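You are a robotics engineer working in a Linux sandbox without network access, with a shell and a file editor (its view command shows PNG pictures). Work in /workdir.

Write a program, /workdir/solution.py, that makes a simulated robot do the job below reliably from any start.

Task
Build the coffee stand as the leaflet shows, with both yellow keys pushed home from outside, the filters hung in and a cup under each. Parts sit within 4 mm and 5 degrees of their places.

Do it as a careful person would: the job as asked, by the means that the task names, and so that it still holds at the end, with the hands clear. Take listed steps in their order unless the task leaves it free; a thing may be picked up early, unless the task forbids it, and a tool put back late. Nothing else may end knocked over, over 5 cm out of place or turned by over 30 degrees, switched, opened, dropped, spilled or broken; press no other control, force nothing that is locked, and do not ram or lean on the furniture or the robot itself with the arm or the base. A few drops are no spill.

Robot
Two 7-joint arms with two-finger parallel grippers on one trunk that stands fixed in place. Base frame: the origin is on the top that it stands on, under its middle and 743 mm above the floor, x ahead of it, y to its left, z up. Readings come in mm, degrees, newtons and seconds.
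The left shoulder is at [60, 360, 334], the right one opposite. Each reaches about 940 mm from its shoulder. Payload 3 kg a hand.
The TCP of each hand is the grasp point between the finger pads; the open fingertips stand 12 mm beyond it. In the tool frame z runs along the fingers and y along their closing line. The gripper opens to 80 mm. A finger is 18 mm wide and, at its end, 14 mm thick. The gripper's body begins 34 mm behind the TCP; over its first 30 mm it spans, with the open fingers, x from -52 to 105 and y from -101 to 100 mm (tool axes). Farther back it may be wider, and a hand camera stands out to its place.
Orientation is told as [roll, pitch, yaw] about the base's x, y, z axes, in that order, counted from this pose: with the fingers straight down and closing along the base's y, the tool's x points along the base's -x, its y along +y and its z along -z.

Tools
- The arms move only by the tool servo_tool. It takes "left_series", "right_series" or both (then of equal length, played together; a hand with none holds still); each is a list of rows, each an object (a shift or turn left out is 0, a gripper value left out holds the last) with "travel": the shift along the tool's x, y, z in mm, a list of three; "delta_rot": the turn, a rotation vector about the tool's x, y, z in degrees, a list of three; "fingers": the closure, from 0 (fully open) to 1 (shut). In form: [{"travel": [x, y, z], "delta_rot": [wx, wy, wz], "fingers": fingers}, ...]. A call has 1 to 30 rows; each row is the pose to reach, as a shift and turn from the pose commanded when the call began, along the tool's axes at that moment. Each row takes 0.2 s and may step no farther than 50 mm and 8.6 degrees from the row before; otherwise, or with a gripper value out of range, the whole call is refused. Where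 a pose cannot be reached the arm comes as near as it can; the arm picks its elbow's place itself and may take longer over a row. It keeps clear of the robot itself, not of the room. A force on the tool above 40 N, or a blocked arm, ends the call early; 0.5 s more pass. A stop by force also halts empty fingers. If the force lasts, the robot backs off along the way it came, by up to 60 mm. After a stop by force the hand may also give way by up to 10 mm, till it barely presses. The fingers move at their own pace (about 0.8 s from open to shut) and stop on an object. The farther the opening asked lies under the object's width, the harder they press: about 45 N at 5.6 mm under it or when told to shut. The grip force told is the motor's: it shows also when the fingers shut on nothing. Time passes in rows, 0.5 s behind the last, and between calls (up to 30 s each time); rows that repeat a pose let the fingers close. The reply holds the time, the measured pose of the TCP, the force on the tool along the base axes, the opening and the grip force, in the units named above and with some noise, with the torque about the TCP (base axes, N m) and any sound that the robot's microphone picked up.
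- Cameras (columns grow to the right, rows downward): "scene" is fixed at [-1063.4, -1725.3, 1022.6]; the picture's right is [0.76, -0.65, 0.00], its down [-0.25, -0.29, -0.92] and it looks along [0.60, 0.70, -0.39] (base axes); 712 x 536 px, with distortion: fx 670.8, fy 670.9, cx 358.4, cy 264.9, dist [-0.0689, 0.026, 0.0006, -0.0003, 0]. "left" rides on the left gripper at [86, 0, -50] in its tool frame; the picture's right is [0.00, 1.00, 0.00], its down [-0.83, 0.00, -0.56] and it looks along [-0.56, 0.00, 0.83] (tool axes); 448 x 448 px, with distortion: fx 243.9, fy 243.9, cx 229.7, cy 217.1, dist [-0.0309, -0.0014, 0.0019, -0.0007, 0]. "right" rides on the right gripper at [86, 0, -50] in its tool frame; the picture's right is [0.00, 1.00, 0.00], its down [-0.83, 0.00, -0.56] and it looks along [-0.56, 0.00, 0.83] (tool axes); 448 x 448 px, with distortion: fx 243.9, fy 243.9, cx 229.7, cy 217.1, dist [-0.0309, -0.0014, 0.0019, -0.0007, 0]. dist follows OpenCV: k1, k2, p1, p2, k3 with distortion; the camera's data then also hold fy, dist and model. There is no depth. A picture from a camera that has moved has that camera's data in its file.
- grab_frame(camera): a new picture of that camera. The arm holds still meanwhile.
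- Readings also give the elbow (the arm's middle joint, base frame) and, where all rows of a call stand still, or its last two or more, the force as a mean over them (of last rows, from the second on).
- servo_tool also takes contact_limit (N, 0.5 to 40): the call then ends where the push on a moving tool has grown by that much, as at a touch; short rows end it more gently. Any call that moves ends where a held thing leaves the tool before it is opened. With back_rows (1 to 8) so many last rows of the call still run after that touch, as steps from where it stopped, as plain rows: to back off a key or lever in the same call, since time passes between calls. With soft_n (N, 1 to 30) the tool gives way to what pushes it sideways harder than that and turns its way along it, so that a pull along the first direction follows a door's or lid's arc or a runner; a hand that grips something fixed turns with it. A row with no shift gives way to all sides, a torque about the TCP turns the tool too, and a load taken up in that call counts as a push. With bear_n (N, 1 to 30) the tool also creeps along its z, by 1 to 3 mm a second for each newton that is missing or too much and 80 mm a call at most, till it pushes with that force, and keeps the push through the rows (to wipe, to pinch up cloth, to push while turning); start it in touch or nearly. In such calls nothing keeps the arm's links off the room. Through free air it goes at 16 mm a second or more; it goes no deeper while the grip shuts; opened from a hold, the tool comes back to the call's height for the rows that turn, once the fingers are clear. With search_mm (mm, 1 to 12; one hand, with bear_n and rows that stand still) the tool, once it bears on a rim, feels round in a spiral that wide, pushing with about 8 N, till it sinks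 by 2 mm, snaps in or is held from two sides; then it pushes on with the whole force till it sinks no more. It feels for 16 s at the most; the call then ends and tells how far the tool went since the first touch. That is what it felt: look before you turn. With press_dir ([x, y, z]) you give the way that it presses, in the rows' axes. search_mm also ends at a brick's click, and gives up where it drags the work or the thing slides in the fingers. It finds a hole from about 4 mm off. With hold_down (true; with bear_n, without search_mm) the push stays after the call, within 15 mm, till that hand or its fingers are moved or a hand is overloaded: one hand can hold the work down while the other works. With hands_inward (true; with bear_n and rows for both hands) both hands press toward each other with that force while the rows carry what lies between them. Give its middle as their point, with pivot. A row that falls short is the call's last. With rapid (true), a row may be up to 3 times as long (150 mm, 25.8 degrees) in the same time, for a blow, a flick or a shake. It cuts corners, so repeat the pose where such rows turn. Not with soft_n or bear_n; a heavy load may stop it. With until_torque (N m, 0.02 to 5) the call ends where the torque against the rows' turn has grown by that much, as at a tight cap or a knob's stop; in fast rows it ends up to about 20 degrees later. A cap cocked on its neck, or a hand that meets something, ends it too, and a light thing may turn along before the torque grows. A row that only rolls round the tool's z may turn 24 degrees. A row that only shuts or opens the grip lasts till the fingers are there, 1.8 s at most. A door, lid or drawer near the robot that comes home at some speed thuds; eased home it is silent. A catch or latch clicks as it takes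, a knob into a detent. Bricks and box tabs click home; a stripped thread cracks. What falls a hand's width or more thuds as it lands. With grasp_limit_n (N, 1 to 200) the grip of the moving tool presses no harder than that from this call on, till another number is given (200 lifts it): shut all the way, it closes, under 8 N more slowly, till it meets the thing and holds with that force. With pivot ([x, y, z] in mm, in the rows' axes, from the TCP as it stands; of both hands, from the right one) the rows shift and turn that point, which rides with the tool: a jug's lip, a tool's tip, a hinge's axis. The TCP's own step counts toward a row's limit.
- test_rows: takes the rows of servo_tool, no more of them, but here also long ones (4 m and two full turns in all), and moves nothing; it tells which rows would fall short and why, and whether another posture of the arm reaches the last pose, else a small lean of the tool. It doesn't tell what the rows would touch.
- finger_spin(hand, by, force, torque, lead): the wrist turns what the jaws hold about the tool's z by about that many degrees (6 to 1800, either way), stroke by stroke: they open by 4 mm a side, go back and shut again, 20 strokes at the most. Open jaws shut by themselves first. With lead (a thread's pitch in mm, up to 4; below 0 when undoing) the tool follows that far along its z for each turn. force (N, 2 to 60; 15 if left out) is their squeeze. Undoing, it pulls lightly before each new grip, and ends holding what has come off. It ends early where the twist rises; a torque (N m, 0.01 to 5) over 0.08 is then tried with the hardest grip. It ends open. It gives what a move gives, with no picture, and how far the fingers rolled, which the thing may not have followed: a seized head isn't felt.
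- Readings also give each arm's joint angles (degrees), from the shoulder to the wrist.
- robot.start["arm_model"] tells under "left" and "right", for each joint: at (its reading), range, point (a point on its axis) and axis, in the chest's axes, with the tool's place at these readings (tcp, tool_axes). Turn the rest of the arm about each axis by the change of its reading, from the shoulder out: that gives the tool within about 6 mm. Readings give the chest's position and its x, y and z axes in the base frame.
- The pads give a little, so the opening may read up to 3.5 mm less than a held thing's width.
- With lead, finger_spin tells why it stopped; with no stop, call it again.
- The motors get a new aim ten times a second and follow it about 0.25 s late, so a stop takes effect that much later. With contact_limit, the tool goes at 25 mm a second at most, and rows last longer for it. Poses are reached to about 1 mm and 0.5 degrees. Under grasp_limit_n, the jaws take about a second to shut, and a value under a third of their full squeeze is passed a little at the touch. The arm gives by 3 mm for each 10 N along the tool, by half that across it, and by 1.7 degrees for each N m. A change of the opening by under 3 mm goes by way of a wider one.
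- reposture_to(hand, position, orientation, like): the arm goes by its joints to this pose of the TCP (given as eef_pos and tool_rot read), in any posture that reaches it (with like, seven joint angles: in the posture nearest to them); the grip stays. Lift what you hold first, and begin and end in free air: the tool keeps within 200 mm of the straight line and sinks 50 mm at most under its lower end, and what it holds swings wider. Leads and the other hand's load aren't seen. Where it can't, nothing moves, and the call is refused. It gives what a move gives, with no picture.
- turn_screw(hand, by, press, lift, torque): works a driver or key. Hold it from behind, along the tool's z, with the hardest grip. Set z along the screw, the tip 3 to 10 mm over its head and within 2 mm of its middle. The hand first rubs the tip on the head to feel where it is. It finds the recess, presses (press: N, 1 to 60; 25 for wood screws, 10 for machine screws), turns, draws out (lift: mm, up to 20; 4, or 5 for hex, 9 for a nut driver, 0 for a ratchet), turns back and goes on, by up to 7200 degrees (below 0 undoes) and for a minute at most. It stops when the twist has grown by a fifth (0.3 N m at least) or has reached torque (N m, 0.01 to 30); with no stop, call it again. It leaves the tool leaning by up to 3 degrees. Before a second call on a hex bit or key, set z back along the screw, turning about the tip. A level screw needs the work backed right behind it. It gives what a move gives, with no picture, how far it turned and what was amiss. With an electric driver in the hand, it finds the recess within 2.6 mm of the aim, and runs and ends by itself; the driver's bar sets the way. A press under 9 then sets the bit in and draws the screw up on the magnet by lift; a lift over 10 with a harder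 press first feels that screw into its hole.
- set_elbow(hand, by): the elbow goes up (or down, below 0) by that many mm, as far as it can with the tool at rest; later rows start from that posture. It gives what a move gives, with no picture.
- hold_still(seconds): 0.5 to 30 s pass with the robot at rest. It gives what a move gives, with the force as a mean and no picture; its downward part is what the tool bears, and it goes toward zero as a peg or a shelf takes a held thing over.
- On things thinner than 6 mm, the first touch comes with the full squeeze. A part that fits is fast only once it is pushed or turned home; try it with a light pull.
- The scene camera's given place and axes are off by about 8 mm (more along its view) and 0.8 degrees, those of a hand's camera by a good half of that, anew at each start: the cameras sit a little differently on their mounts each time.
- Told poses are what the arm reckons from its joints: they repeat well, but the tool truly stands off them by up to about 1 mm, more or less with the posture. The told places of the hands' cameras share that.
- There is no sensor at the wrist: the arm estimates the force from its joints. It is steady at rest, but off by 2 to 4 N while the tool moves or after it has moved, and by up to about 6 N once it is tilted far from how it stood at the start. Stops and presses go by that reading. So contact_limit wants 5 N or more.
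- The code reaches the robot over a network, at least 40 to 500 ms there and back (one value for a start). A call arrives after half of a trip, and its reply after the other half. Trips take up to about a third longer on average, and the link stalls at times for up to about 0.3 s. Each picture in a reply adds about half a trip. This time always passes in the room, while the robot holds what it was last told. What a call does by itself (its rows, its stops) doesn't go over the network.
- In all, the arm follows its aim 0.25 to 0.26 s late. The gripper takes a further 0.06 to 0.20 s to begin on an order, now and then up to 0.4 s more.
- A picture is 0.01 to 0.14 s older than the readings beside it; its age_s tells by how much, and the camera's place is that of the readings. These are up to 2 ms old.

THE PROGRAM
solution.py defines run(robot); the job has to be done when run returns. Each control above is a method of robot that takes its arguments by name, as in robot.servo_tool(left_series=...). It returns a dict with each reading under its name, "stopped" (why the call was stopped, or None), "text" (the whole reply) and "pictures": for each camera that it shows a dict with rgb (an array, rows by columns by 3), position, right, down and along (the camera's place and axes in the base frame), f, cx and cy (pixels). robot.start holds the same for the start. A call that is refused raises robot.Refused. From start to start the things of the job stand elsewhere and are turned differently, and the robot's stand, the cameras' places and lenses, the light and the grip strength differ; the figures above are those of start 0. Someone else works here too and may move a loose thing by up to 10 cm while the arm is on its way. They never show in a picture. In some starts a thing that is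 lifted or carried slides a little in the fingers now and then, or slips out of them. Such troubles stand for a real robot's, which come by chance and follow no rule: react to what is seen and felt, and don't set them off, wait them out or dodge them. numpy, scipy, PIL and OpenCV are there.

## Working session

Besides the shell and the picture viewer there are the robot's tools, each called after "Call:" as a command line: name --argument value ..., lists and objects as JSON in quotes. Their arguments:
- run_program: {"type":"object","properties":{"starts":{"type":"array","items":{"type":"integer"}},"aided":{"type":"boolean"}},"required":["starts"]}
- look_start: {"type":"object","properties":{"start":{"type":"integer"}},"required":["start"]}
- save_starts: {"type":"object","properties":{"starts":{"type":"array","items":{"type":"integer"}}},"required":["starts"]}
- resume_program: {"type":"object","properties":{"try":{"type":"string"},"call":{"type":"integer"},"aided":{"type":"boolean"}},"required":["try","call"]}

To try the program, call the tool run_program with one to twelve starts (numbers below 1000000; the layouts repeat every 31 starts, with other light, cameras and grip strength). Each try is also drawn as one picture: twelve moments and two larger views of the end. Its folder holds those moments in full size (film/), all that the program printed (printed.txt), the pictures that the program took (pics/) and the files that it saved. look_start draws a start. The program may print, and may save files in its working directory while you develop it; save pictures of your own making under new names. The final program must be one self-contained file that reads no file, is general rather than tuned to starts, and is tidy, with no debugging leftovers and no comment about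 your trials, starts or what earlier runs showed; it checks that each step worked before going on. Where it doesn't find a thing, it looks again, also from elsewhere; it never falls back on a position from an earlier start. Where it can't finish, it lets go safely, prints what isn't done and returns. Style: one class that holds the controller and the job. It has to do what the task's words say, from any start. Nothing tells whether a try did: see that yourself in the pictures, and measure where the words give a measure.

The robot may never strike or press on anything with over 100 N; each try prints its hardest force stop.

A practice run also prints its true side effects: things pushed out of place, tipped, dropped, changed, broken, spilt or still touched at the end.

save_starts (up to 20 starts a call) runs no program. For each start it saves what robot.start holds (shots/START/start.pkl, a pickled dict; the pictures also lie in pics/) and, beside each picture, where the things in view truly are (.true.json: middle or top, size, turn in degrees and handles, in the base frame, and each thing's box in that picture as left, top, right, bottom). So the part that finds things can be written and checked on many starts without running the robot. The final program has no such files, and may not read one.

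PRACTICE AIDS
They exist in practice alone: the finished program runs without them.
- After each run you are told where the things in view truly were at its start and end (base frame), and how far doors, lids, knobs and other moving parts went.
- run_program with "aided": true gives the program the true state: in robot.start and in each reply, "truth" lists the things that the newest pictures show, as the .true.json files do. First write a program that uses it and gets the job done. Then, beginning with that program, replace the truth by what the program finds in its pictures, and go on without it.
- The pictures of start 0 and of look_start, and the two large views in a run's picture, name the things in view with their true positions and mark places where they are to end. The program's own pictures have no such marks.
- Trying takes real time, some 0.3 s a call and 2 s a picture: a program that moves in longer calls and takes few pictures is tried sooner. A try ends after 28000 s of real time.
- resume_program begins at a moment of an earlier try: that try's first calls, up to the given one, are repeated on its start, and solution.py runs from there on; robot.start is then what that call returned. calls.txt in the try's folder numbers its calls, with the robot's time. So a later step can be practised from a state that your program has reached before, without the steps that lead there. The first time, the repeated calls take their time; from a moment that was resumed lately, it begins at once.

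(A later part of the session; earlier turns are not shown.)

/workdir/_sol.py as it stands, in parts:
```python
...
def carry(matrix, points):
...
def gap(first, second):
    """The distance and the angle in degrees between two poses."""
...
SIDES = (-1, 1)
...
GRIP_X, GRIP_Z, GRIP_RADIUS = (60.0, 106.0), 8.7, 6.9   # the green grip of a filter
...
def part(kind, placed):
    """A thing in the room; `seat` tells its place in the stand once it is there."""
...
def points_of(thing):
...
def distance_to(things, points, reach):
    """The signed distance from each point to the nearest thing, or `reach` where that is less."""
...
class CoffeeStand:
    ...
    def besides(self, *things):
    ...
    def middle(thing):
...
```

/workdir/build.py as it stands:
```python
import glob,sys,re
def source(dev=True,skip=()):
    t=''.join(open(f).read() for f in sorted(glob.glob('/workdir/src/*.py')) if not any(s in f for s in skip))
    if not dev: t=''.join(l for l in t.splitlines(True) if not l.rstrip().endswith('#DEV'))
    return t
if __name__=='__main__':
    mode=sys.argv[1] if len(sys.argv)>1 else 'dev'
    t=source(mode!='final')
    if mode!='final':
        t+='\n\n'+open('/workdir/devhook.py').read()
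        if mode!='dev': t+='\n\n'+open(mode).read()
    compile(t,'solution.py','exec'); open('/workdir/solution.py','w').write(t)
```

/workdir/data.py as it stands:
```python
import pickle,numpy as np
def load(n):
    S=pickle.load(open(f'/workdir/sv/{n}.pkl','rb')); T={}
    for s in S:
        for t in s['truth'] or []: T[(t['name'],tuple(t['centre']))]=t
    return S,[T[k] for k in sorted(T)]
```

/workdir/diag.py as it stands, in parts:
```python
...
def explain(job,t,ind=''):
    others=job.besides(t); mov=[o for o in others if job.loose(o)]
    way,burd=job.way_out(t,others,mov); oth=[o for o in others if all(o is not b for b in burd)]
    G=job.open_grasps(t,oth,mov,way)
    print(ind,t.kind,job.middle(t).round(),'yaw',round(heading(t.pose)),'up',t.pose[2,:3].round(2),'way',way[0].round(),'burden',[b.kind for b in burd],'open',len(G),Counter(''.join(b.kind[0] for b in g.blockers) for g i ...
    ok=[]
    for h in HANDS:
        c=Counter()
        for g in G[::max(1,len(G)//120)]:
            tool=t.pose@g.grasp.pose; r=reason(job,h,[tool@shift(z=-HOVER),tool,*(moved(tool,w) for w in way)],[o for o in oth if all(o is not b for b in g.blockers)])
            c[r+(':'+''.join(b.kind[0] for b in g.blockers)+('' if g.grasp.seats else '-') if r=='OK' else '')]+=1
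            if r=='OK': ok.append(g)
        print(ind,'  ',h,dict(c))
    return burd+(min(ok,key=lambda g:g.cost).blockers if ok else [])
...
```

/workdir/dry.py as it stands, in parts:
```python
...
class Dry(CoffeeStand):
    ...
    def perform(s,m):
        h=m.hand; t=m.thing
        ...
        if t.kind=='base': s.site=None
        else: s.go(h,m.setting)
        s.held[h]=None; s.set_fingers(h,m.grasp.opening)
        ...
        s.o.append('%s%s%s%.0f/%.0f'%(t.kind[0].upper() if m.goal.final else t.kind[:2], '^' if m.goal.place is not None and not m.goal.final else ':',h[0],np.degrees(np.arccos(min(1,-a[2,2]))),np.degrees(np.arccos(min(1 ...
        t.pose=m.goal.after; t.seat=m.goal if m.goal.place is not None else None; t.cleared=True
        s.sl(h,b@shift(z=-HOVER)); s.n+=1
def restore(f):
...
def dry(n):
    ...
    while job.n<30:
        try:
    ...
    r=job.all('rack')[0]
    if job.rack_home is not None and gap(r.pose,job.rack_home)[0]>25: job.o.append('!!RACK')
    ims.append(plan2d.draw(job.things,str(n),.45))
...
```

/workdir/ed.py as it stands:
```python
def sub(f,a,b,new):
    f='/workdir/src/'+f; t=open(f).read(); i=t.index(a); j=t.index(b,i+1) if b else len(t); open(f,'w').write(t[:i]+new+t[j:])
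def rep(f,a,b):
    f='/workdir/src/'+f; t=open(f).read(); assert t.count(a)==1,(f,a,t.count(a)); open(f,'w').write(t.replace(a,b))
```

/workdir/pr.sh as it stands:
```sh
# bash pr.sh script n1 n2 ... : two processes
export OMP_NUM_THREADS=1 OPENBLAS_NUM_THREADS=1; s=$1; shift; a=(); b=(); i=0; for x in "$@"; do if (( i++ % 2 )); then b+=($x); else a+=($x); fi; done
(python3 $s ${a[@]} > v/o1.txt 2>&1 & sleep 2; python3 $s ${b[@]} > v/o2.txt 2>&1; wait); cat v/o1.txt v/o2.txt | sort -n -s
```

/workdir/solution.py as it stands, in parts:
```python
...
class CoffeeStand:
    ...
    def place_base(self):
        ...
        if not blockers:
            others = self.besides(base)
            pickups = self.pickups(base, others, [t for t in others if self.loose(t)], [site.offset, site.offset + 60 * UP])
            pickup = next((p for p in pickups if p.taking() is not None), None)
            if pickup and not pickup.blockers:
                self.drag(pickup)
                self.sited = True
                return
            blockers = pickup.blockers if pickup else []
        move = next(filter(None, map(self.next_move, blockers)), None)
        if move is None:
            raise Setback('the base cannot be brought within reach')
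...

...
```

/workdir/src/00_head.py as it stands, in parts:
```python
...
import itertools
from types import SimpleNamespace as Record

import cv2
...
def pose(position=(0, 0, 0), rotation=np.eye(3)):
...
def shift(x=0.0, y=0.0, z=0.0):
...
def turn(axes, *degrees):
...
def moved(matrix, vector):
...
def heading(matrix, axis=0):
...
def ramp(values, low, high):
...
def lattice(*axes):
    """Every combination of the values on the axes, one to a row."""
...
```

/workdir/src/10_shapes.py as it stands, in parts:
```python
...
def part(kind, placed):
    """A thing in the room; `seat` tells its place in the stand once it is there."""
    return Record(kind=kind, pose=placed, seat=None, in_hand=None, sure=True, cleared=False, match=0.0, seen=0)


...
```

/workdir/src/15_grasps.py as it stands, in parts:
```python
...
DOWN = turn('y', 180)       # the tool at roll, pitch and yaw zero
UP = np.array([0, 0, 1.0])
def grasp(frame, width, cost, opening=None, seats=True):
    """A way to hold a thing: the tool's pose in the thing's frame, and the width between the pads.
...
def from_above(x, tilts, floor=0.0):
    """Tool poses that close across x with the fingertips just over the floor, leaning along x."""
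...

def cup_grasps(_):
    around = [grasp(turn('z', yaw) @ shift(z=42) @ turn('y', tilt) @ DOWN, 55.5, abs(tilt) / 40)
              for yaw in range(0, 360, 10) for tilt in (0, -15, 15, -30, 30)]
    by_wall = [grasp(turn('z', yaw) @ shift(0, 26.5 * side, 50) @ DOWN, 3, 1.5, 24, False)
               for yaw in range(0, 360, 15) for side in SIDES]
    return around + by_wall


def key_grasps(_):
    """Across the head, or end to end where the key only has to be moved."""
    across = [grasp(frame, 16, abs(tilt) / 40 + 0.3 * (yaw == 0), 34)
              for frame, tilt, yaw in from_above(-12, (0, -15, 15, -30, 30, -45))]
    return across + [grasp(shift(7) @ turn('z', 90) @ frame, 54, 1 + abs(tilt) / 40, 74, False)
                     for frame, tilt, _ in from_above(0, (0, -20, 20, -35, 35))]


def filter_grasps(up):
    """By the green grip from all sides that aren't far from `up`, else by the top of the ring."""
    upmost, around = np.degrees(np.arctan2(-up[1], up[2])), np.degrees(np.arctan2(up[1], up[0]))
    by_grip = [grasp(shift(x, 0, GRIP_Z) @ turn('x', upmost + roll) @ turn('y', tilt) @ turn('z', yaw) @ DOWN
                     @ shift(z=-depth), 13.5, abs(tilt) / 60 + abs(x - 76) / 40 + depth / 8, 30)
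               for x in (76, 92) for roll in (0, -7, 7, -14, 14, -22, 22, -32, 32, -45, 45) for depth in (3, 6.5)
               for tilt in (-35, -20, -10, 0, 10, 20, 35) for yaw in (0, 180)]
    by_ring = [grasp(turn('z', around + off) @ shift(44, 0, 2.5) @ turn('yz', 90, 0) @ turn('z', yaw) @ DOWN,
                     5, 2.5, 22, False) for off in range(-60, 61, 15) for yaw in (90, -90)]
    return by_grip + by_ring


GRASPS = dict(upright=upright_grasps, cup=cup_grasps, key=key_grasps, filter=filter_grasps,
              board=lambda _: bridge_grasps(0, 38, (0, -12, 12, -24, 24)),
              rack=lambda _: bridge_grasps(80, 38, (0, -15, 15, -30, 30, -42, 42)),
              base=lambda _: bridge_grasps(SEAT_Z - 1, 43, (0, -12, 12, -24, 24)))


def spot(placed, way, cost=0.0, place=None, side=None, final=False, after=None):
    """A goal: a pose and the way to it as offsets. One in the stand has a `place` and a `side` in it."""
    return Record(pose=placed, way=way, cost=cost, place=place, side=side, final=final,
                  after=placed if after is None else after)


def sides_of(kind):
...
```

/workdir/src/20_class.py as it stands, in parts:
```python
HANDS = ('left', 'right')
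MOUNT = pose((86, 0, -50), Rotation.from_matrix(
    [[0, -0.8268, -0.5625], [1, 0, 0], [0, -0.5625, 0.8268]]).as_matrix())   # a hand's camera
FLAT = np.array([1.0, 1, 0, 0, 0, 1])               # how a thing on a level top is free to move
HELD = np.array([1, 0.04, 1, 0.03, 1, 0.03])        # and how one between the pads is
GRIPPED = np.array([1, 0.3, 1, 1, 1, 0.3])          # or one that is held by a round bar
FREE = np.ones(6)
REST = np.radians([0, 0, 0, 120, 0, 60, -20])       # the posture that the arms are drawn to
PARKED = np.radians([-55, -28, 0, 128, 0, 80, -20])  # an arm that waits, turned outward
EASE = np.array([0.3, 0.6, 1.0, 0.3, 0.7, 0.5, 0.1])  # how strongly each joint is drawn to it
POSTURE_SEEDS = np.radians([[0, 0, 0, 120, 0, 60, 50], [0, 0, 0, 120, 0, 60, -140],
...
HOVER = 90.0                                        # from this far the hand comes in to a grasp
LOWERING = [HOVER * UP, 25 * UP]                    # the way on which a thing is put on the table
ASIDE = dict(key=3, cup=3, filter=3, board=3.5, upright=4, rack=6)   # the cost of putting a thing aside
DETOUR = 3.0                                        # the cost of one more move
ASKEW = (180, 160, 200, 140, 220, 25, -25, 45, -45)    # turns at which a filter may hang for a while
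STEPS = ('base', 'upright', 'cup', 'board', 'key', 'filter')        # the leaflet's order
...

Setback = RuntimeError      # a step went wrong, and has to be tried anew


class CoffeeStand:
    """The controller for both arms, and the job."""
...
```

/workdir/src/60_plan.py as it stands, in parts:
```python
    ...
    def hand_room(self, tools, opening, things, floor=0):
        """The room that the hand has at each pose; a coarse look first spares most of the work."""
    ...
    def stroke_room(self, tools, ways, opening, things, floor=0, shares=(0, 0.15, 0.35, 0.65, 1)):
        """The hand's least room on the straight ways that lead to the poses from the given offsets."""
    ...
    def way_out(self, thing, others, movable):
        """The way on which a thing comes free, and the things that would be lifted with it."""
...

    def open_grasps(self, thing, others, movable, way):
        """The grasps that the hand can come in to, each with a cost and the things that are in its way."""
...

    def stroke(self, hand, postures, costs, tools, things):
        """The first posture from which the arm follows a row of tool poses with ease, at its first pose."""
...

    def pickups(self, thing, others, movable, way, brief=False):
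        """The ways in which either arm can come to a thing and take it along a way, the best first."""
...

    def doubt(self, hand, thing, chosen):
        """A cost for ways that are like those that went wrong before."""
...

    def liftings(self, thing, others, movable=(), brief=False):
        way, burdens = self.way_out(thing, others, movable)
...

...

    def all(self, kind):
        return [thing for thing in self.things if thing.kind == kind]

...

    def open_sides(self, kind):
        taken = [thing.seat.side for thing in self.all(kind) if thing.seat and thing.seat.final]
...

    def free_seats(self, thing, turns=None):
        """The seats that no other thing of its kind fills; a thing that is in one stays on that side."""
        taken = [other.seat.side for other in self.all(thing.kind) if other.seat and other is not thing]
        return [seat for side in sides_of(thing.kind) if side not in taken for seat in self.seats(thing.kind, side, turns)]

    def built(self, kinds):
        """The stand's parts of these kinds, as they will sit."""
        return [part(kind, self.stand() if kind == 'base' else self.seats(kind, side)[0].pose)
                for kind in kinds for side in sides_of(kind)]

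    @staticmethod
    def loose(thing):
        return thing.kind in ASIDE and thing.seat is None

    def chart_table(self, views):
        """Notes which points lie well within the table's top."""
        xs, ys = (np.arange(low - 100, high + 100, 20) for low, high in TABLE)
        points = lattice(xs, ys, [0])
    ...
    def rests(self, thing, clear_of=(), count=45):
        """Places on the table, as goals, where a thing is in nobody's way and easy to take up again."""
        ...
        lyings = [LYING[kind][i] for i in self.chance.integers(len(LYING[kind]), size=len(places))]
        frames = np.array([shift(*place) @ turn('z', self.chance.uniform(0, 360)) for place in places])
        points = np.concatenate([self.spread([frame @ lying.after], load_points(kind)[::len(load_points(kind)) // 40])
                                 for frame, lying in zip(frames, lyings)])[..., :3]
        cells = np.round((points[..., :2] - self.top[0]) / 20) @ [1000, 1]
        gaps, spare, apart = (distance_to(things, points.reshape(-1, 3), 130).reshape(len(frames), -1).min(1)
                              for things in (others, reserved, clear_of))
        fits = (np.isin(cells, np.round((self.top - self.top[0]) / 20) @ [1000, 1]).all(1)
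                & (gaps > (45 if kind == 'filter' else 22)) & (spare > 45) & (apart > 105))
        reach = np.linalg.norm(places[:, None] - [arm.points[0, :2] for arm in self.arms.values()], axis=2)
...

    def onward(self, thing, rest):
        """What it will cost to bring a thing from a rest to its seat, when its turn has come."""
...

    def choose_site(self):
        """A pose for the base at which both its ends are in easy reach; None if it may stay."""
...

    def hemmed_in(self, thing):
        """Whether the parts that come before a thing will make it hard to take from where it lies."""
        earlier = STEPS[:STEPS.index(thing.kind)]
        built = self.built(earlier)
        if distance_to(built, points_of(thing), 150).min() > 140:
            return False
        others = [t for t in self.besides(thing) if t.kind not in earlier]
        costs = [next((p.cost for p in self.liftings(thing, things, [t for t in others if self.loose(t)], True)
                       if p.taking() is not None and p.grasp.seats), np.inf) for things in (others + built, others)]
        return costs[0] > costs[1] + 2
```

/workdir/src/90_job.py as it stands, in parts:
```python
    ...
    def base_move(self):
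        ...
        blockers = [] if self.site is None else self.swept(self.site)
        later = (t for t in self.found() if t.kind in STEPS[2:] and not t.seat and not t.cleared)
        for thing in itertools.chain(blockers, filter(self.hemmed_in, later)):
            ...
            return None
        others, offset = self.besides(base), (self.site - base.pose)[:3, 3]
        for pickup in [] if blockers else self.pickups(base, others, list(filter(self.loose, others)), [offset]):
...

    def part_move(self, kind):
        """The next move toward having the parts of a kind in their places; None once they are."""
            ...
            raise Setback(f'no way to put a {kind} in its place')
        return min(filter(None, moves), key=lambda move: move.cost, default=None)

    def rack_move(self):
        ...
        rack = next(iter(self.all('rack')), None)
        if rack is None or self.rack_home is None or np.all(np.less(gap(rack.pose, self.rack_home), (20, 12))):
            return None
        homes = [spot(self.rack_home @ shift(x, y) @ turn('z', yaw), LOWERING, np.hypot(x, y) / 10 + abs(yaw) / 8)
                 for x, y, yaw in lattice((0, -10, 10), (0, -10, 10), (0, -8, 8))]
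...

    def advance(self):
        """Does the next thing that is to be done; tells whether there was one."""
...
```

```bash
cd /workdir; python3 - <<'E'
from ed import *
sub('15_grasps.py','def cup_grasps','GRASPS = ','''def cup_grasps(_):
    around = [grasp(turn('z', yaw) @ shift(z=42) @ turn('y', tilt) @ DOWN, 55.5, abs(tilt) / 40)
              for yaw in range(0, 360, 10) for tilt in (0, -15, 15, -30, 30, -45, 45)]
    by_wall = [grasp(turn('z', yaw) @ shift(0, 26.5 * side, 50) @ DOWN, 3, 1.5, 24, False)
               for yaw in range(0, 360, 15) for side in SIDES]
    return around + by_wall


def key_grasps(up):
    """Across the head, or end to end where the key only has to be moved or set upright."""
    across = [grasp(frame, 16, abs(tilt) / 40 + 0.3 * (yaw == 0), 34)
              for frame, tilt, yaw in from_above(-12, (0, -15, 15, -30, 30, -45))]
    if up[2] > 0.7:
        return across + [grasp(shift(7) @ turn('z', 90) @ frame, 54, 1 + abs(tilt) / 40, 74, False)
                         for frame, tilt, _ in from_above(0, (0, -20, 20, -35, 35))]
    return [grasp(shift(7, 0, 3) @ turn('x', -roll * np.sign(up[1])) @ turn('z', yaw) @ DOWN @ shift(z=-9), 54, 1, 74, False)
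            for roll in (40, 45, 50) for yaw in (90, -90)]


def pinches():
    """From above, around the back of a key's head and the far face of the tenon that it goes through."""
    return [grasp(shift(-3) @ turn('z', 90) @ frame, 34, abs(tilt) / 40, 60)
            for frame, tilt, _ in from_above(0, (0, -12, 12, -24, 24), floor=9.7)]


def filter_grasps(up):
    """By the green grip; where the filter only has to be moved, also by the top of the ring or by the bag."""
    upmost, around = np.degrees(np.arctan2(-up[1], up[2])), np.degrees(np.arctan2(up[1], up[0]))
    rolls = [0] + [s * roll for roll in (7, 14, 22, 32, 45, 60, 75, 90, 110, 130, 150, 170) for s in SIDES]
    by_grip = [grasp(shift(x, 0, GRIP_Z) @ turn('x', upmost + roll) @ turn('y', tilt) @ turn('z', yaw) @ DOWN
                     @ shift(z=-depth), 13.5, abs(tilt) / 60 + abs(x - 76) / 40 + depth / 8, 30)
               for x in (76, 92) for roll in rolls for depth in (3, 7)
               for tilt in (-50, -35, -20, -10, 0, 10, 20, 35, 50) for yaw in (0, 180)]
    by_ring = [grasp(turn('z', around + off) @ shift(44, 0, 2.5) @ turn('y', 90) @ turn('z', yaw) @ DOWN,
                     5, 3, 22, False) for off in range(-75, 76, 15) for yaw in (90, -90)]
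    by_bag = [grasp(turn('z', around + off) @ shift(z=-25) @ turn('y', 90 + tilt) @ turn('z', yaw) @ DOWN @ shift(z=-12),
                    55, 3, 76, False) for off in range(-75, 76, 15) for tilt in (0, 20, 40, 60) for yaw in (0, 180)]
    return by_grip + by_ring + by_bag


''')
rep('15_grasps.py',"(0, -15, 15, -30, 30, -42, 42)","(0, -15, 15, -30, 30, -42, 42, -50, 50)")
sub('60_plan.py','    def open_grasps(','    def stroke(','''    def open_grasps(self, thing, grasps, others, movable, way):
        """The grasps that the hand can come in to, each with a cost and the things that are in its way."""
        found = []
        near = [t for t in others if distance_to([t], points_of(thing)[::5], 260).min() < 260]
        for opening, group in itertools.groupby(sorted(grasps, key=lambda g: g.opening), lambda g: g.opening):
            group = list(group)
            tools = np.array([thing.pose @ g.pose for g in group])
            costs = np.where(self.stroke_room(tools, -HOVER * tools[:, :3, 2], opening, [thing]) > 0.4, 0, np.inf)
            blockers = [[] for _ in group]
            for other in near:
                alive = np.flatnonzero(costs < np.inf)
                if not len(alive):
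                    break
                rooms = self.stroke_room(tools[alive], -HOVER * tools[alive, :3, 2], opening, [other], -99)
                for offset in way:
                    shares = np.linspace(0, 1, int(np.linalg.norm(offset) / 30) + 2)[1:]
                    rooms = np.minimum(rooms, self.stroke_room(tools[alive], offset, opening, [other], -99, shares))
                blocked = rooms < (4 if other.kind == 'filter' else 1)
                costs[alive] += np.where(blocked, ASIDE[other.kind] if other in movable else np.inf, 1.5 * ramp(rooms, 12, 1))
                for i in alive[blocked]:
                    blockers[i].append(other)
            found += [Record(grasp=g, cost=g.cost + c, blockers=b) for g, c, b in zip(group, costs, blockers) if c < np.inf]
        return sorted(found, key=lambda option: option.cost)

''')
sub('60_plan.py','    def pickups(','    def doubt(','''    def pickups(self, thing, grasps, others, movable, way, effort=FAIR):
        """The ways in which either arm can come to a thing and take it along a way, the best first."""
        grasps = [g for g in grasps if (thing.pose @ g.pose)[2, 2] < (-0.55 if effort < THOROUGH else 0)]
        options = self.open_grasps(thing, grasps, others, movable, way)
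        spare = self.chance.permutation(np.arange(15, len(options)))[:effort]
        options = options[:15] + [options[i] for i in spare]
        found = []
        for hand in HANDS if options else ():
            tools = [thing.pose @ option.grasp.pose for option in options]
            for option, tool, postures, costs in zip(options, tools, *self.postures(hand, tools)):
                if costs[0] < np.inf:
                    stay = [t for t in others if t not in option.blockers]
                    row = [tool @ shift(z=-HOVER), tool, *(moved(tool, w) for w in way)]
                    found.append(Record(thing=thing, hand=hand, grasp=option.grasp, blockers=option.blockers, way=way,
                                        cost=option.cost + costs[0] + self.doubt(hand, thing, option.grasp),
                                        taking=functools.cache(functools.partial(self.stroke, hand, postures, costs, row, stay))))
        return sorted(found, key=lambda pickup: pickup.cost)

''')
sub('60_plan.py','    def liftings(','    def all(','''    def liftings(self, thing, others, movable=(), effort=FAIR):
        """The pickups that bring a thing clear of all around it."""
        way, burdens = self.way_out(thing, others, movable)
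        found = self.pickups(thing, GRASPS[thing.kind](thing.pose[2, :3]), [t for t in others if t not in burdens],
                             movable, way, effort)
        for pickup in found:
            pickup.blockers = burdens + pickup.blockers
            pickup.cost += sum(ASIDE[t.kind] for t in burdens)
        return found

    def moves(self, pickups, goals, others):
        """Yields the ways to set a thing down at one of the goals after one of the pickups, the best first."""
        pairs = [(pickup.cost + goal.cost + 0.5 * (1 + tool[2, 2]), pickup, goal, tool)
                 for goal in goals for pickup in pickups
                 if (tool := goal.pose @ pickup.grasp.pose)[2, 2] < 0.3 and (pickup.grasp.seats or goal.place is None)]
        pairs = (pair for pair in sorted(pairs, key=lambda pair: pair[0]) if pair[1].taking() is not None
                 and self.hand_room([pair[3]], pair[1].grasp.opening, others)[0] > 0.5)
        for _ in range(12):
            batch, options = list(itertools.islice(pairs, 50)), []
            for hand in HANDS:
                own = [pair for pair in batch if pair[1].hand == hand]
                options += zip(own, *self.postures(hand, [pair[3] for pair in own])) if own else []
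            for (cost, pickup, goal, tool), postures, costs in sorted(options, key=lambda o: o[0][0] + o[2][0]):
                ways = [*goal.way, -HOVER * tool[:3, 2]]
                if costs[0] == np.inf or self.stroke_room([tool] * len(ways), ways, pickup.grasp.opening, others).min() < 0.5:
                    continue
                setting = self.stroke(pickup.hand, postures, costs, [moved(tool, w) for w in ways] + [tool], others)
                if setting is not None:
                    yield Record(**{**vars(pickup), 'cost': cost + costs[0]}, goal=goal, setting=setting)

''')
sub('60_plan.py','    def free_seats(','    def built(','''    def free_seats(self, thing, turns=None):
        """The seats that no other thing of its kind fills; those next to one that is still loose cost more."""
        fellows = [other for other in self.all(thing.kind) if other is not thing]
        taken = [other.seat.side for other in fellows if other.seat]
        seats = [seat for side in sides_of(thing.kind) if side not in taken for seat in self.seats(thing.kind, side, turns)]
        for seat in seats if thing.kind == 'upright' else ():
            seat.cost += 2 * ramp(distance_to(list(filter(self.loose, fellows)), seat.pose[None, :3, 3], 300)[0], 300, 100)
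        return seats

    def homes(self):
        """The goals for a rack that was moved: its own place, or very near it."""
        others = [t for t in self.things if t.kind != 'rack' and not self.loose(t)]
        homes = [spot(self.rack_home @ shift(x, y) @ turn('z', yaw), LOWERING, np.hypot(x, y) / 10 + abs(yaw) / 8, final=True)
                 for x, y, yaw in lattice((0, -12, 12), (0, -12, 12), (0, -8, 8))]
        return [home for home in homes if distance_to(others, points_of(part('rack', home.pose)), 5).min() > 3]

''')
sub('60_plan.py','    def open_sides(','    def free_seats(','')
rep('60_plan.py','''        frames = np.array([shift(*place) @ turn('z', self.chance.uniform(0, 360)) for place in places])
''','''        yaws = self.chance.uniform(0, 360, len(places))
        if kind in ('rack', 'board'):       # as a rule, a small shift makes room enough
            places[::3] = self.chance.normal(self.middle(thing)[:2], 120, places[::3].shape)
            yaws[::3] = self.chance.normal(heading(thing.pose), 20, yaws[::3].shape)
        frames = np.array([shift(*place) @ turn('z', yaw) for place, yaw in zip(places, yaws)])
''')
sub('60_plan.py','    def onward(','    def choose_site(','''    def later_world(self, thing):
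        """The other things as they will be when a thing's turn has come."""
        earlier = STEPS[:(*STEPS, 'rack').index(thing.kind)]
        return [t for t in self.besides(thing) if t.kind not in earlier] + self.built(earlier)

    def onward(self, thing, rest):
        """What it will cost to bring a thing from a rest to its place, when its turn has come."""
        others = self.later_world(thing)
        pickups = self.liftings(part(thing.kind, rest.after), others, effort=BRIEF)
        if thing.kind == 'rack':
            seats = [spot(thing.pose if self.rack_home is None else self.rack_home, LOWERING)]
        else:
            seats = [seat for seat in self.free_seats(thing) if rest.side in (None, seat.side)]
        move = next(self.moves(pickups, seats, others), None)
        if move is None and thing.kind == 'filter' and rest.place is None:
            move = next(self.moves(pickups, self.free_seats(thing, ASKEW), others), None)
            return move.cost + DETOUR if move else np.inf
        return move.cost if move else np.inf

    def detour(self, thing, pickups, rests):
        """The best move to one of the rests, counting the way on from there."""
        best, tried = None, []
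        for move in self.moves(pickups, rests, self.besides(thing)):
            if move.goal not in tried:
                tried.append(move.goal)
                onward = self.onward(thing, move.goal)
                move.cost += DETOUR + min(onward, 15)
                best = move if best is None or move.cost < best.cost else best
                if len(tried) > 14 or (len(tried) > 2 and best.cost < move.cost - min(onward, 15) + 7):
                    break
        return best

    def best_move(self, thing, pickups, goals, keep):
        """The cheapest move to one of the goals, straight or by way of a rest; with no goals, to a rest."""
        move = next(self.moves(pickups, goals, self.besides(thing)), None)
        if move is None and goals and thing.kind == 'filter' and thing.seat is None:
            move = self.detour(thing, pickups, self.free_seats(thing, ASKEW))
        if move is None or (move.cost > pickups[0].cost + 6 and thing.kind != 'filter'):
            roundabout = self.detour(thing, pickups, self.rests(thing, keep))
            move = min(filter(None, (move, roundabout)), key=lambda m: m.cost, default=None)
        return move

    def next_move(self, thing, goals=(), keep=()):
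        """The next move toward bringing a thing to one of the goals, or else out of the way of `keep`."""
        others = self.besides(thing)
        movable = [t for t in others if self.loose(t) and t not in keep]
        for effort in (FAIR, THOROUGH):
            pickups = self.liftings(thing, others, movable, effort)
            while move := pickups and self.best_move(thing, pickups, goals, keep):
                if not move.blockers:
                    return move
                blocker = min(move.blockers, key=lambda t: t.kind != 'filter')
                if first := self.next_move(blocker, (), [*keep, thing]):
                    return Record(**{**vars(first), 'cost': move.cost})
                movable.remove(blocker)
                pickups = [pickup for pickup in pickups if blocker not in pickup.blockers]
        return None

''')
sub('60_plan.py','    def hemmed_in(',None,'''    def hemmed_in(self, thing):
        """Whether the parts that come before a thing will make it hard to take from where it lies."""
        later = self.later_world(thing)
        stand = [t for t in later if t not in self.things]
        if distance_to(stand, points_of(thing), 150).min() > 140:
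            return False
        costs = [next((p.cost for p in self.liftings(thing, things, [t for t in self.things if self.loose(t)], BRIEF)
                       if p.grasp.seats and p.taking() is not None), np.inf)
                 for things in (later, [t for t in later if t not in stand])]
        return costs[0] >= costs[1] + 2
''')
rep('20_class.py','DETOUR = 3.0 ','''BRIEF, FAIR, THOROUGH = 25, 70, 400                 # how many grasps are weighed for a move
DETOUR = 3.0 ''')
rep('00_head.py','from types import SimpleNamespace as Record\n','from types import SimpleNamespace\n')
rep('00_head.py','''Rotation


# ---''','''Rotation


class Record(SimpleNamespace):
    """Named values; two records are equal only if they are the same one."""
    __eq__, __ne__, __hash__ = object.__eq__, object.__ne__, object.__hash__


# ---''')
sub('90_job.py','        others, offset = ','    def part_move(','''        others = self.besides(base)
        pickups = self.pickups(base, GRASPS['base'](UP), others, list(filter(self.loose, others)), [(self.site - base.pose)[:3, 3]])
        for pickup in [] if blockers else (p for p in pickups if p.taking() is not None):
            if not pickup.blockers:
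                return Record(**vars(pickup), goal=spot(self.site, []))
            if move := self.next_move(pickup.blockers[0], (), [base]):
                return move
        raise Setback('the base cannot be brought within reach')

''')
sub('90_job.py','        homes = [spot(','    def advance(','''        return next(self.moves(self.liftings(rack, self.besides(rack), effort=THOROUGH), self.homes(), self.besides(rack)), None)

''')
rep('90_job.py',"return min(filter(None, moves), key=lambda move: move.cost, default=None)","return min(filter(None, moves), key=lambda move: move.cost * (-1 if kind == 'upright' else 1), default=None)")
E
time bash pr.sh dry.py 0 5 9 13 16 18 20 24 26 28
```

```text
0 49s 18 [319.   4.] bo:l12/12 cu:r0/0 ba:l0/0 fi:r71/20 ra:l42/42 U:r34/56 cu:l0/0 U:l34/56 C:r0/0 C:l0/0 B:l0/0 K:l0/0 K:l15/15 fi^r30/72 F:r7/7 fi^r22/65 F:l7/7 R:l30/30
5 36s 18 [318.  -9.] bo:l12/12 cu:r0/0 ke:l0/0 ke:l0/0 ba:l0/0 ra:r42/42 U:r34/56 U:l34/56 C:r0/0 C:r30/30 B:l0/0 K:l0/0 K:r15/15 F:r42/73 fi:l12/11 fi^l30/72 F:r7/7 R:r42/42
9 26s 14 [346. -71.] cu:r0/0 ke:l0/0 ba:l0/0 ra:l42/42 U:l12/78 U:l34/56 C:r0/0 C:l0/0 B:r24/24 K:l0/0 K:r30/30 F:r22/64 fi^r32/72 F:l7/7 !!RACK
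13 52s 19 [311. -95.] cu:l0/0 ke:r0/0 ra:l30/30 fi:r49/15 ba:l0/0 ra:l30/30 U:r24/66 U:l34/56 C:l30/30 cu:l0/0 C:l30/30 B:r12/12 K:r0/0 K:l0/0 fi^r20/71 F:l32/32 fi^r21/65 F:l0/0 R:l15/15
16 98s 26 [317.  -5.] bo:l12/12 fi:r49/44 ba:l0/0 ra:l50/50 U:r34/56 U:l34/56 C:l0/0 C:r15/15 B:l0/0 K:r15/15 ke:r0/0 K:r30/30 fi^r30/72 F:l7/7 ra:r42/42 ra:r30/30 ra:r30/30 ra:r30/30 ra:r30/30 ra:r30/30 ra:r30/30 ra:r30/30 fi:r80/25 fi^r30/72 F:r7/7 R:r50/50
18 46s 5 [326. -19.] cu:l0/0 cu:l0/0 ke:r0/0 ba:l0/0 U:r34/56 !!upright !!upright
20 30s 13 [339. -39.] bo:l0/0 cu:r0/0 ke:l0/0 ba:l0/0 fi:l21/21 fi:r37/23 ra:r42/42 U:r34/56 U:r34/56 C:r0/0 C:l30/30 B:l0/0 K:l0/0 !!key !!key !!RACK
24 41s 18 [346. -73.] cu:l0/0 ke:l15/15 ke:r0/0 ba:l0/0 ra:r42/42 U:l34/56 U:l34/56 C:l0/0 C:r15/15 B:r0/0 K:r0/0 K:l0/0 fi^r22/72 F:l32/32 ra:r15/15 fi^r31/65 F:l32/32 R:r42/42
26 22s 15 [346. -66.] bo:l0/0 cu:r0/0 ke:l0/0 ke:l0/0 ba:l0/0 U:r34/56 U:r34/56 C:r0/0 C:l0/0 B:l0/0 K:l0/0 K:l15/15 F:r22/22 fi^r55/55 F:l7/7
28 43s 16 [318. -10.] ke:l20/20 ke:r15/15 fi:l52/50 ba:l0/0 ra:l15/15 U:r34/56 U:r34/56 C:r0/0 C:l0/0 ~ B:r0/0 K:r0/0 K:l0/0 F:l21/64 fi^r22/65 F:l7/7 R:l15/15
real	3m47.444s
user	7m14.656s
sys	0m9.751s
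```

```bash
cd /workdir; python3 - <<'E'
from ed import *
sub('15_grasps.py','    by_ring = ','GRASPS = ','''    by_ring = [grasp(turn('z', around) @ shift(44, 0, 2.5) @ turn('y', 90) @ turn('z', yaw) @ DOWN, 5, 3, 22, False)
               for around in range(0, 360, 15) for yaw in (90, -90)]
    by_rim = [grasp(turn('z', around) @ shift(0, 35, 4) @ turn('y', tilt) @ turn('z', yaw) @ DOWN, 10, 3, 28, False)
              for around in range(0, 360, 15) for tilt in (0, -20, 20, -40, 40) for yaw in (0, 180)]
    by_bag = [grasp(turn('z', around) @ shift(z=-25) @ turn('y', 90 + tilt) @ turn('z', yaw) @ DOWN @ shift(z=-6),
                    55, 3, 76, False) for around in range(0, 360, 15) for tilt in (0, 20, 40, 60) for yaw in (0, 180)]
    return by_grip + by_ring + by_rim + by_bag


''')
rep('15_grasps.py',"    upmost, around = np.degrees(np.arctan2(-up[1], up[2])), np.degrees(np.arctan2(up[1], up[0]))","    upmost = np.degrees(np.arctan2(-up[1], up[2]))")
rep('15_grasps.py',"also by the top of the ring or by the bag","also by its ring, its rim or its bag")
sub('60_plan.py','    def homes(','    def built(','''    def homes(self):
        """The goals for the rack when it goes back: its own place, or very near it."""
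        home = self.all('rack')[0].pose if self.rack_home is None else self.rack_home
        others = [t for t in self.things if t.kind != 'rack' and not self.loose(t)]
        offsets = [(0, 0, 0)] + [carry(turn('z', way), (far, 0, 0)) for far in (16, 34) for way in range(0, 360, 60)]
        homes = [spot(moved(home, offset) @ turn('z', yaw), LOWERING, np.linalg.norm(offset) / 10 + abs(yaw) / 8, final=True)
                 for offset in offsets for yaw in (0, -14, 14)]
        return [goal for goal in homes if distance_to(others, points_of(part('rack', goal.pose)), 5).min() > 3]

''')
sub('60_plan.py',"        if thing.kind == 'rack':\n            seats","        move = next(self.moves(pickups, seats","""        seats = self.homes() if thing.kind == 'rack' else [s for s in self.free_seats(thing) if rest.side in (None, s.side)]
""")
rep('60_plan.py',"(apart > 105))","(apart > min(105 + 40 * thing.shifts, 185)))")
rep('60_plan.py',"distance_to(things, points.reshape(-1, 3), 130)","distance_to(things, points.reshape(-1, 3), 190)")
rep('60_plan.py',"np.where(blocked, ASIDE[other.kind] if other in movable else np.inf,","np.where(blocked, toll(other) if other in movable else np.inf,")
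rep('60_plan.py',"sum(ASIDE[t.kind] for t in burdens)","sum(map(toll, burdens))")
rep('20_class.py',"\n\nSetback = ",'''

def toll(thing):
    """The cost of putting a thing aside; it grows each time."""
    return ASIDE[thing.kind] * (1 + thing.shifts)


Setback = ''')
rep('10_shapes.py',"cleared=False","shifts=0")
rep('90_job.py',"not t.cleared","not t.shifts")
rep('90_job.py',"np.less(gap(rack.pose, self.rack_home), (20, 12))","np.less(gap(rack.pose, self.rack_home), (40, 20))")
E
sed -i 's/t.cleared=True/t.shifts+=t.seat is None/; s/gap(r.pose,job.rack_home)\[0\]>25/gap(r.pose,job.rack_home)[0]>40/' dry.py
sed -i 's/G=job.open_grasps(t,oth,mov,way)/G=job.open_grasps(t,[g for g in GRASPS[t.kind](t.pose[2,:3]) if (t.pose@g.pose)[2,2]<0],oth,mov,way)/' diag.py
time bash pr.sh dry.py 9 16 18 20; python3 diag.py 20
```

```text
9 30s 14 [346. -71.] cu:r0/0 ke:l0/0 ba:l0/0 ra:l42/42 U:l12/78 U:l34/56 C:r0/0 C:l0/0 B:r24/24 K:l0/0 K:r30/30 F:r22/64 fi^r32/72 F:l7/7 !!RACK
16 51s 19 [317.  -5.] bo:l12/12 fi:r40/42 ba:l0/0 up:r24/24 U:l34/56 U:r34/56 C:l0/0 C:r15/15 B:l0/0 K:r15/15 ke:r0/0 K:l0/0 fi^r17/58 F:l32/32 ra:l30/30 fi:r80/29 fi^r21/64 F:l14/14 R:l30/30
18 30s 13 [326. -19.] cu:l0/0 cu:l0/0 ke:r0/0 ba:l0/0 fi:r40/33 fi:r22/31 ra:l0/0 U:r34/56 U:r34/56 C:l0/0 C:l30/30 B:r24/24 K:r0/0 !!key !!key !!RACK
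20 26s 13 [339. -39.] bo:l0/0 cu:r0/0 ke:l0/0 ba:l0/0 fi:l21/21 fi:r37/23 ra:r42/42 U:r34/56 U:r34/56 C:r0/0 C:l30/30 B:l0/0 K:l0/0 !!key !!key !!RACK
== 20
 key [ 162. -431.   11.] yaw -173 up [-0.  0.  1.] way [ 0.  0. 10.] burden [] open 4 Counter({'': 4})
    left {'-': 4}
    right {'-': 4}
real	1m20.581s
user	2m15.220s
sys	0m3.532s
```

```bash
cd /workdir; python3 diag.py 18; python3 - <<'E'
from dev import *
for n in range(31):
    th=pickle.load(open(f'sv/full{n}.pkl','rb'))[0]
    for t in th:
        if t.kind in('key','filter','cup','rack'):
            m=CoffeeStand.middle(t) if t.kind!='filter' else carry(t.pose,(83,0,8)); r=min(np.hypot(m[0]-60,m[1]-s*360) for s in SIDES)
            if r<235: print(n,t.kind,m.round(),'r',round(r),'yaw',round(heading(t.pose)),t.pose[2,:3].round(2),t.pose[:3,3].round())
E
```

```text
== 18
 key [ 277. -497.   11.] yaw -40 up [0. 0. 1.] way [ 0.  0. 10.] burden [] open 16 Counter({'': 15, 'f': 1})
    left {'-': 16}
    right {'ik': 11, '-': 3, 'q4': 2}
0 rack [ 264. -437.   50.] r 218 yaw 8 [0. 0. 1.] [ 264. -437.   -0.]
0 filter [ 171. -311.  126.] r 121 yaw -153 [0.95 0.3  0.12] [ 196. -307.   47.]
2 filter [  76. -592.   11.] r 233 yaw -109 [-0.38  0.88  0.3 ] [ 108. -521.   39.]
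3 rack [ 235. -489.   50.] r 218 yaw 12 [ 0. -0.  1.] [ 235. -489.   -0.]
5 filter [ 271. -356.   13.] r 211 yaw 35 [-0.35 -0.88  0.32] [ 211. -408.   39.]
6 filter [ 159. -444.   14.] r 129 yaw -115 [-0.35  0.89  0.3 ] [ 199. -376.   41.]
8 rack [ 276. -415.   50.] r 223 yaw 0 [0. 0. 1.] [ 276. -415.   -0.]
8 filter [  55. -506.   11.] r 146 yaw 134 [-0.36 -0.89  0.27] [ 115. -557.   39.]
9 rack [ 262. -471.   50.] r 230 yaw 175 [0. 0. 1.] [ 262. -471.   -0.]
10 key [ 166. -521.   11.] r 193 yaw 111 [0. 0. 1.] [ 168. -528.   -0.]
12 filter [ 114. -554.   11.] r 201 yaw 151 [-0.36 -0.88  0.3 ] [ 186. -585.   38.]
13 filter [ 222. -408.  109.] r 169 yaw -121 [0.01 0.01 1.  ] [ 265. -337.  101.]
15 rack [ 189. -541.   50.] r 222 yaw 6 [-0. -0.  1.] [ 189. -541.    0.]
16 filter [ 155. -436.   78.] r 122 yaw 90 [-0.18 -0.07  0.98] [ 155. -519.   86.]
16 filter [ 271. -291.   33.] r 222 yaw -148 [-0.44  0.78  0.46] [ 339. -256.   65.]
17 rack [ 281. -383.   50.] r 222 yaw 11 [ 0. -0.  1.] [ 281. -383.   -0.]
18 filter [ 280. -357.  108.] r 220 yaw -90 [-0.   -0.01  1.  ] [ 280. -274.  100.]
20 key [ 162. -431.   11.] r 124 yaw -173 [-0.  0.  1.] [ 169. -430.   -0.]
23 rack [ 276. -418.   50.] r 224 yaw 3 [-0.  0.  1.] [ 276. -418.   -0.]
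23 filter [ 229. -505.  108.] r 223 yaw -86 [-0.01  0.    1.  ] [ 224. -422.  100.]
25 filter [ 178. -418.   12.] r 131 yaw 113 [-0.36 -0.88  0.3 ] [ 216. -487.   40.]
26 rack [ 239. -511.   50.] r 234 yaw 154 [0. 0. 1.] [ 239. -511.    0.]
26 filter [ 151. -562.  107.] r 221 yaw -115 [-0.01  0.    1.  ] [ 186. -487.  100.]
27 filter [ 161. -542.   13.] r 208 yaw 157 [-0.35 -0.89  0.3 ] [ 236. -565.   39.]
28 filter [ 205. -290.  117.] r 161 yaw -58 [ 0.92 -0.25  0.31] [ 186. -269.   38.]
29 filter [ 103. -553.  109.] r 198 yaw 143 [ 0.04 -0.14  0.99] [ 170. -602.   98.]
```

```bash
cd /workdir; cat > t19.py <<'E'
from dry import *
job,_=restore('v/st_20_stuck.pkl')
k=[t for t in job.all('key') if not t.seat][0]; print(k.pose)
for g in GRASPS['key'](k.pose[2,:3]):
    T=(k.pose@g.pose)[None]
    print(g.width,T[0,:3,2].round(2),T[0,2,0].round(1),[(o.kind,float(r.round(1))) for o in job.things if (r:=job.stroke_room(T,-HOVER*T[:,:3,2],g.opening,[o],0 if o is k else -99)[0])<2])
E
python3 t19.py
```

```text
[[  -0.99    0.12   -0.    168.67]
 [  -0.12   -0.99    0.   -429.83]
 [  -0.      0.      1.     -0.  ]
 [   0.      0.      0.      1.  ]]
16 [ 0. -0. -1.] 0.0 [('trunk', -17.5), ('key', 1.8)]
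16 [ 0. -0. -1.] -0.0 [('trunk', -0.6), ('key', 1.8)]
16 [-0.26 -0.03 -0.97] -0.3 [('key', 1.8)]
16 [-0.26 -0.03 -0.97] 0.3 [('trunk', 0.8), ('key', 1.8)]
16 [ 0.26  0.03 -0.97] 0.3 [('trunk', -11.3), ('key', 1.8)]
16 [ 0.26  0.03 -0.97] -0.3 [('trunk', -13.9), ('key', 1.8)]
16 [-0.5  -0.06 -0.87] -0.5 [('key', 1.8)]
16 [-0.5  -0.06 -0.87] 0.5 [('key', 1.8)]
16 [ 0.5   0.06 -0.87] 0.5 [('trunk', -25.5), ('key', 1.8)]
16 [ 0.5   0.06 -0.87] -0.5 [('trunk', -25.5), ('key', 1.8)]
16 [-0.7  -0.08 -0.71] -0.7 [('key', -23.8)]
16 [-0.7  -0.08 -0.71] 0.7 [('key', 1.8)]
54 [ 0. -0. -1.] -0.0 [('trunk', -15.4), ('key', 1.8)]
54 [ 0. -0. -1.] 0.0 [('trunk', -33.6), ('key', 1.8)]
54 [ 0.04 -0.34 -0.94] -0.3 [('trunk', -28.1), ('key', 1.8)]
54 [ 0.04 -0.34 -0.94] 0.3 [('trunk', -42.4), ('key', 1.8)]
54 [-0.04  0.34 -0.94] 0.3 [('trunk', -9.8), ('key', 1.8)]
54 [-0.04  0.34 -0.94] -0.3 [('trunk', -13.9), ('key', 1.8)]
54 [ 0.07 -0.57 -0.82] -0.6 [('trunk', -42.4), ('key', -5.7)]
54 [ 0.07 -0.57 -0.82] 0.6 [('trunk', -54.5), ('key', 1.8)]
54 [-0.07  0.57 -0.82] 0.6 [('trunk', -1.3), ('rack', -1.9), ('key', 1.8)]
54 [-0.07  0.57 -0.82] -0.6 [('trunk', -10.5), ('key', -5.7)]
```

```bash
cd /workdir; python3 - <<'E'
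from ed import *
rep('15_grasps.py',"from_above(-12, (0, -15, 15, -30, 30, -45))","from_above(-12, (0, -15, 15, -30, 30, -40, 40, -48, 48))")
rep('15_grasps.py',"from_above(0, (0, -20, 20, -35, 35))","from_above(0, (0, -20, 20, -35, 35, -47, 47))")
E
(bash pr.sh dry.py $(seq 0 30) > v/dry_all.txt 2>&1 &) ; sed -n 1,400p runs/012_start1/log.txt | sed -n '1,60p' | cut -c1-170; grep -n "MOVE\|set \|truth\|join\|key level" runs/012_start1/log.txt | cut -c1-200 | tail -50
```

```text
[0 0s r0] CHECKPOINT 0
[0 0s r1] MOVE board left to None False [564.4 256.3   0. ] cost 4.6
[1 3s r3]   repos r dq=2 [ 292.7 -691.9  459.3] F [1.4 0.8 1.4] op 80.0 
[2 4s r5]   servo l  [556.2 -63.2 352.2] F [-0.1 -0.3 -1. ] op 60.0 
[3 6s r6]   repos l dq=2 [472.9 -31.4 210.7] F [ 2.1 -2.  -1.2] op 60.0 
[4 8s r9]   repos l dq=4 [343.2  43.9 104. ] F [ 1.  -2.8 -0.5] op 60.0 
[5 8s r11]   look l
[5 8s r11] confirm board 0.83 329 [0.4 0.3]
[6 9s r12]   servo l  [343.4  45.2  53.9] F [ 0.1 -2.2 -0.2] op 60.0 
[7 12s r14]   servo l contac=7 [343.5  44.6  13.4] F [ 2.3 -1.7  0.7] op 60.0 
[8 13s r18]   servo l  [343.5  44.6  13.4] F [ 2.3 -1.5  0.1] op 36.0 
[9 14s r20]   servo l contac=25 [342.8  44.7  23.6] F [ 1.1 -2.4 -3.2] op 36.0 
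[10 16s r22]   servo l  [343.8  44.5 103.3] F [ 0.8 -2.8 -4.8] op 36.0 
[11 17s r23]   repos r dq=2 [ 292.7 -691.9  459.3] F [0.  1.8 0.6] op 80.0 
[12 19s r26]   repos l dq=1 [343.9  44.  243.2] F [ 0.6 -1.5 -4.6] op 36.0 
[13 20s r29]   repos l dq=0 [474.4 119.7 191.2] F [ 0.3 -2.  -4.9] op 36.0 
[14 22s r31]   repos l dq=1 [564.7 256.8 104.2] F [ 0.4 -2.1 -3.4] op 36.0 
[15 22s r33]   look l
[15 22s r33] confirm board 0.9 217 [0.5 0.6]
[16 24s r36]   servo l  [563.6 255.9  37.7] F [-1.1 -2.4 -2.9] op 36.0 
[17 26s r40]   servo l contac=6 [563.8 255.8  13.5] F [ 0.2 -2.4 -2.5] op 36.0 stopped in row 6 (left hand): TOUCH; the commanded pose now lies on the row's line, as far 
[17 26s r40] down short 0.01
[18 27s r41]   servo l  [563.8 255.9  13.5] F [ 0.3 -1.7 -0.5] op 60.0 
[19 29s r44]   servo l  [564.5 256.   38.7] F [ 0.2 -1.  -0.5] op 60.0 
[20 30s r45]   servo l  [564.4 256.8 103.5] F [-1.  -1.5  0.1] op 60.0 
[21 30s r46]   look l
[21 30s r46] confirm board 0.86 329 [0.4 0. ]
[21 30s r46] set board [1.  0.3]
[21 30s r46]     truth [([565.0, 256.0, 7.0], -51.0, 0)] [([219.0, -206.0, 15.0], -85.0)]
[21 30s r46] CHECKPOINT 21
[21 30s r47] MOVE key right to None False [ 503.4 -561.9    0. ] cost 6.3
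[22 34s r51]   repos l dq=4 [520.9 554.5 288.5] F [-0.5 -1.7  0. ] op 60.0 
[23 36s r54]   repos l dq=2 [292.1 691.  459.2] F [ 0.4 -1.9 -0.3] op 60.0 
[24 38s r55]   servo r  [ 292.7 -691.9  459.2] F [0. 1. 1.] op 74.0 
[25 40s r56]   repos r dq=0 [ 471.6 -466.   269.6] F [-0.1 -1.2  0.5] op 74.0 
[26 41s r59]   repos r dq=8 [ 364.2 -177.2  101. ] F [1.2 0.1 0.4] op 74.0 
[27 41s r60]   look r
[27 41s r60] confirm key 0.72 68 [0.4 0.3]
[28 43s r62]   servo r  [ 364.1 -194.1   53.7] F [ 0.3 -0.6  0.4] op 74.0 
[29 45s r64]   servo r contac=7 [ 363.8 -207.1   16.3] F [-0.9  0.4  0.3] op 74.0 
[30 47s r67]   servo r  [ 363.8 -207.    16.3] F [-1.4 -1.3  0.6] op 53.2 
[31 48s r69]   servo r contac=25 [ 364.3 -207.2   25.3] F [-0.3  1.1 -0.4] op 53.2 
[32 50s r72]   servo r  [ 363.3 -207.5  106.7] F [-0.6 -0.2 -1.5] op 53.2 
[33 52s r74]   repos l dq=2 [291.7 691.6 459.3] F [ 0.5 -2.6 -0.1] op 60.0 
[34 54s r79]   repos r dq=2 [ 508.2 -555.8  105.7] F [-0.6 -2.8  1.1] op 53.2 
[35 54s r80]   look r
[35 54s r80] confirm key 0.76 102 [5.7 2.9]
[36 56s r83]   servo r  [ 505.6 -554.3   46.5] F [ 0.3 -0.9  3.3] op 53.2 
[37 59s r86]   servo r contac=6 [ 505.6 -555.5   17. ] F [ 0.3 -1.   2. ] op 53.2 
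[37 59s r86] down short -3.09
[38 60s r89]   servo r  [ 505.5 -555.4   16.9] F [ 0.3 -1.2  2.6] op 74.4 
[39 61s r90]   servo r  [ 513.7 -561.2   40.2] F [-0.5 -1.3  1.9] op 74.4 
[40 63s r91]   servo r  [ 532.6 -576.9   99.3] F [-1.  -0.2  0.8] op 74.4 
[41 63s r92]   look r
[41 63s r92] confirm key 0.82 67 [3.1 0.7]
[41 63s r92] set key [5.  0.7]
[41 63s r92]     truth [([494.0, -105.0, 11.0], -172.0, 0), ([505.0, -554.0, 11.0], -127.0, 0)] [([219.0, -206.0, 15.0], -85.0)]
[41 63s r92] CHECKPOINT 41
[42 66s r96]   repos r dq=2 [ 292.1 -691.9  459.6] F [1.4 1.  0.2] op 74.4 
[43 68s r100]   repos l dq=3 [582.7 281.5 313.6] F [ 0.6 -0.9 -0.6] op 60.0 
2:[0 0s r1] MOVE board left to None False [564.4 256.3   0. ] cost 4.6
28:[21 30s r46] set board [1.  0.3]
29:[21 30s r46]     truth [([565.0, 256.0, 7.0], -51.0, 0)] [([219.0, -206.0, 15.0], -85.0)]
31:[21 30s r47] MOVE key right to None False [ 503.4 -561.9    0. ] cost 6.3
56:[41 63s r92] set key [5.  0.7]
57:[41 63s r92]     truth [([494.0, -105.0, 11.0], -172.0, 0), ([505.0, -554.0, 11.0], -127.0, 0)] [([219.0, -206.0, 15.0], -85.0)]
76:[55 96s r145] MOVE upright right to -1 True [ 309.1 -162.9   10. ] cost 0.8
102:[75 127s r193] join short 0.73
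104:[76 129s r197] join short after press 0.73 [ 0.5 -0.   0.7]
113:[82 137s r210] set upright [1.4 0.5]
114:[82 137s r210]     truth [([344.0, 199.0, 7.0], -2.0, 90), ([309.0, -164.0, 124.0], -85.0, 0)] [([299.0, -39.0, 15.0], -86.0)]
116:[82 137s r211] MOVE upright left to 1 True [288.3  83.2  10. ] cost 1.6
146:[106 174s r267] join short 0.42
148:[107 176s r269] join short after press 0.18 [ 0.3 -1.4  0.2]
157:[113 184s r283] set upright [1.3 0.4]
158:[113 184s r283]     truth [([290.0, 86.0, 124.0], 94.0, 0), ([309.0, -164.0, 124.0], -85.0, 0)] [([299.0, -39.0, 15.0], -86.0)]
160:[113 184s r283] MOVE cup right to 1 True [295.4  13.6  27. ] cost 1.1
193:[138 218s r335] set cup [2.8 3.1]
194:[138 218s r335]     truth [([404.0, -76.0, 29.0], -68.0, 0), ([284.0, 11.0, 56.0], -174.0, 0)] [([299.0, -39.0, 15.0], -86.0)]
196:[138 218s r336] MOVE cup left to -1 True [305.  -92.1  27. ] cost 2.6
235:[169 268s r405] set cup [2.1 1.4]
236:[169 268s r405]     truth [([293.0, -90.0, 56.0], -178.0, 0), ([284.0, 11.0, 56.0], -174.0, 0)] [([299.0, -39.0, 15.0], -86.0)]
238:[169 268s r405] MOVE board left to -1 True [300.1 -37.9 200. ] cost 0.3
263:[188 295s r448] join short -0.28
265:[189 296s r451] join short after press -0.48 [ 1.1 -1.6 -0.5]
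274:[195 304s r464] set board [1.4 0.9]
275:[195 304s r464]     truth [([300.0, -40.0, 207.0], -86.0, 0)] [([299.0, -39.0, 15.0], -86.0)]
277:[195 304s r464] MOVE key left to 1 True [289.5  92.5 214. ] cost 1.2
303:[214 327s r500] key level -0.12
306:[216 331s r506] join short -3.13
308:[217 332s r510] join short after press -10.93 [  0.4 -10.9  -0.1]
317:[223 340s r524] set key [12.6  0.3]
318:[223 340s r524]     truth [([291.0, 91.0, 225.0], 94.0, 0), ([505.0, -554.0, 11.0], -127.0, 0)] [([300.0, -39.0, 15.0], -86.0)]
```

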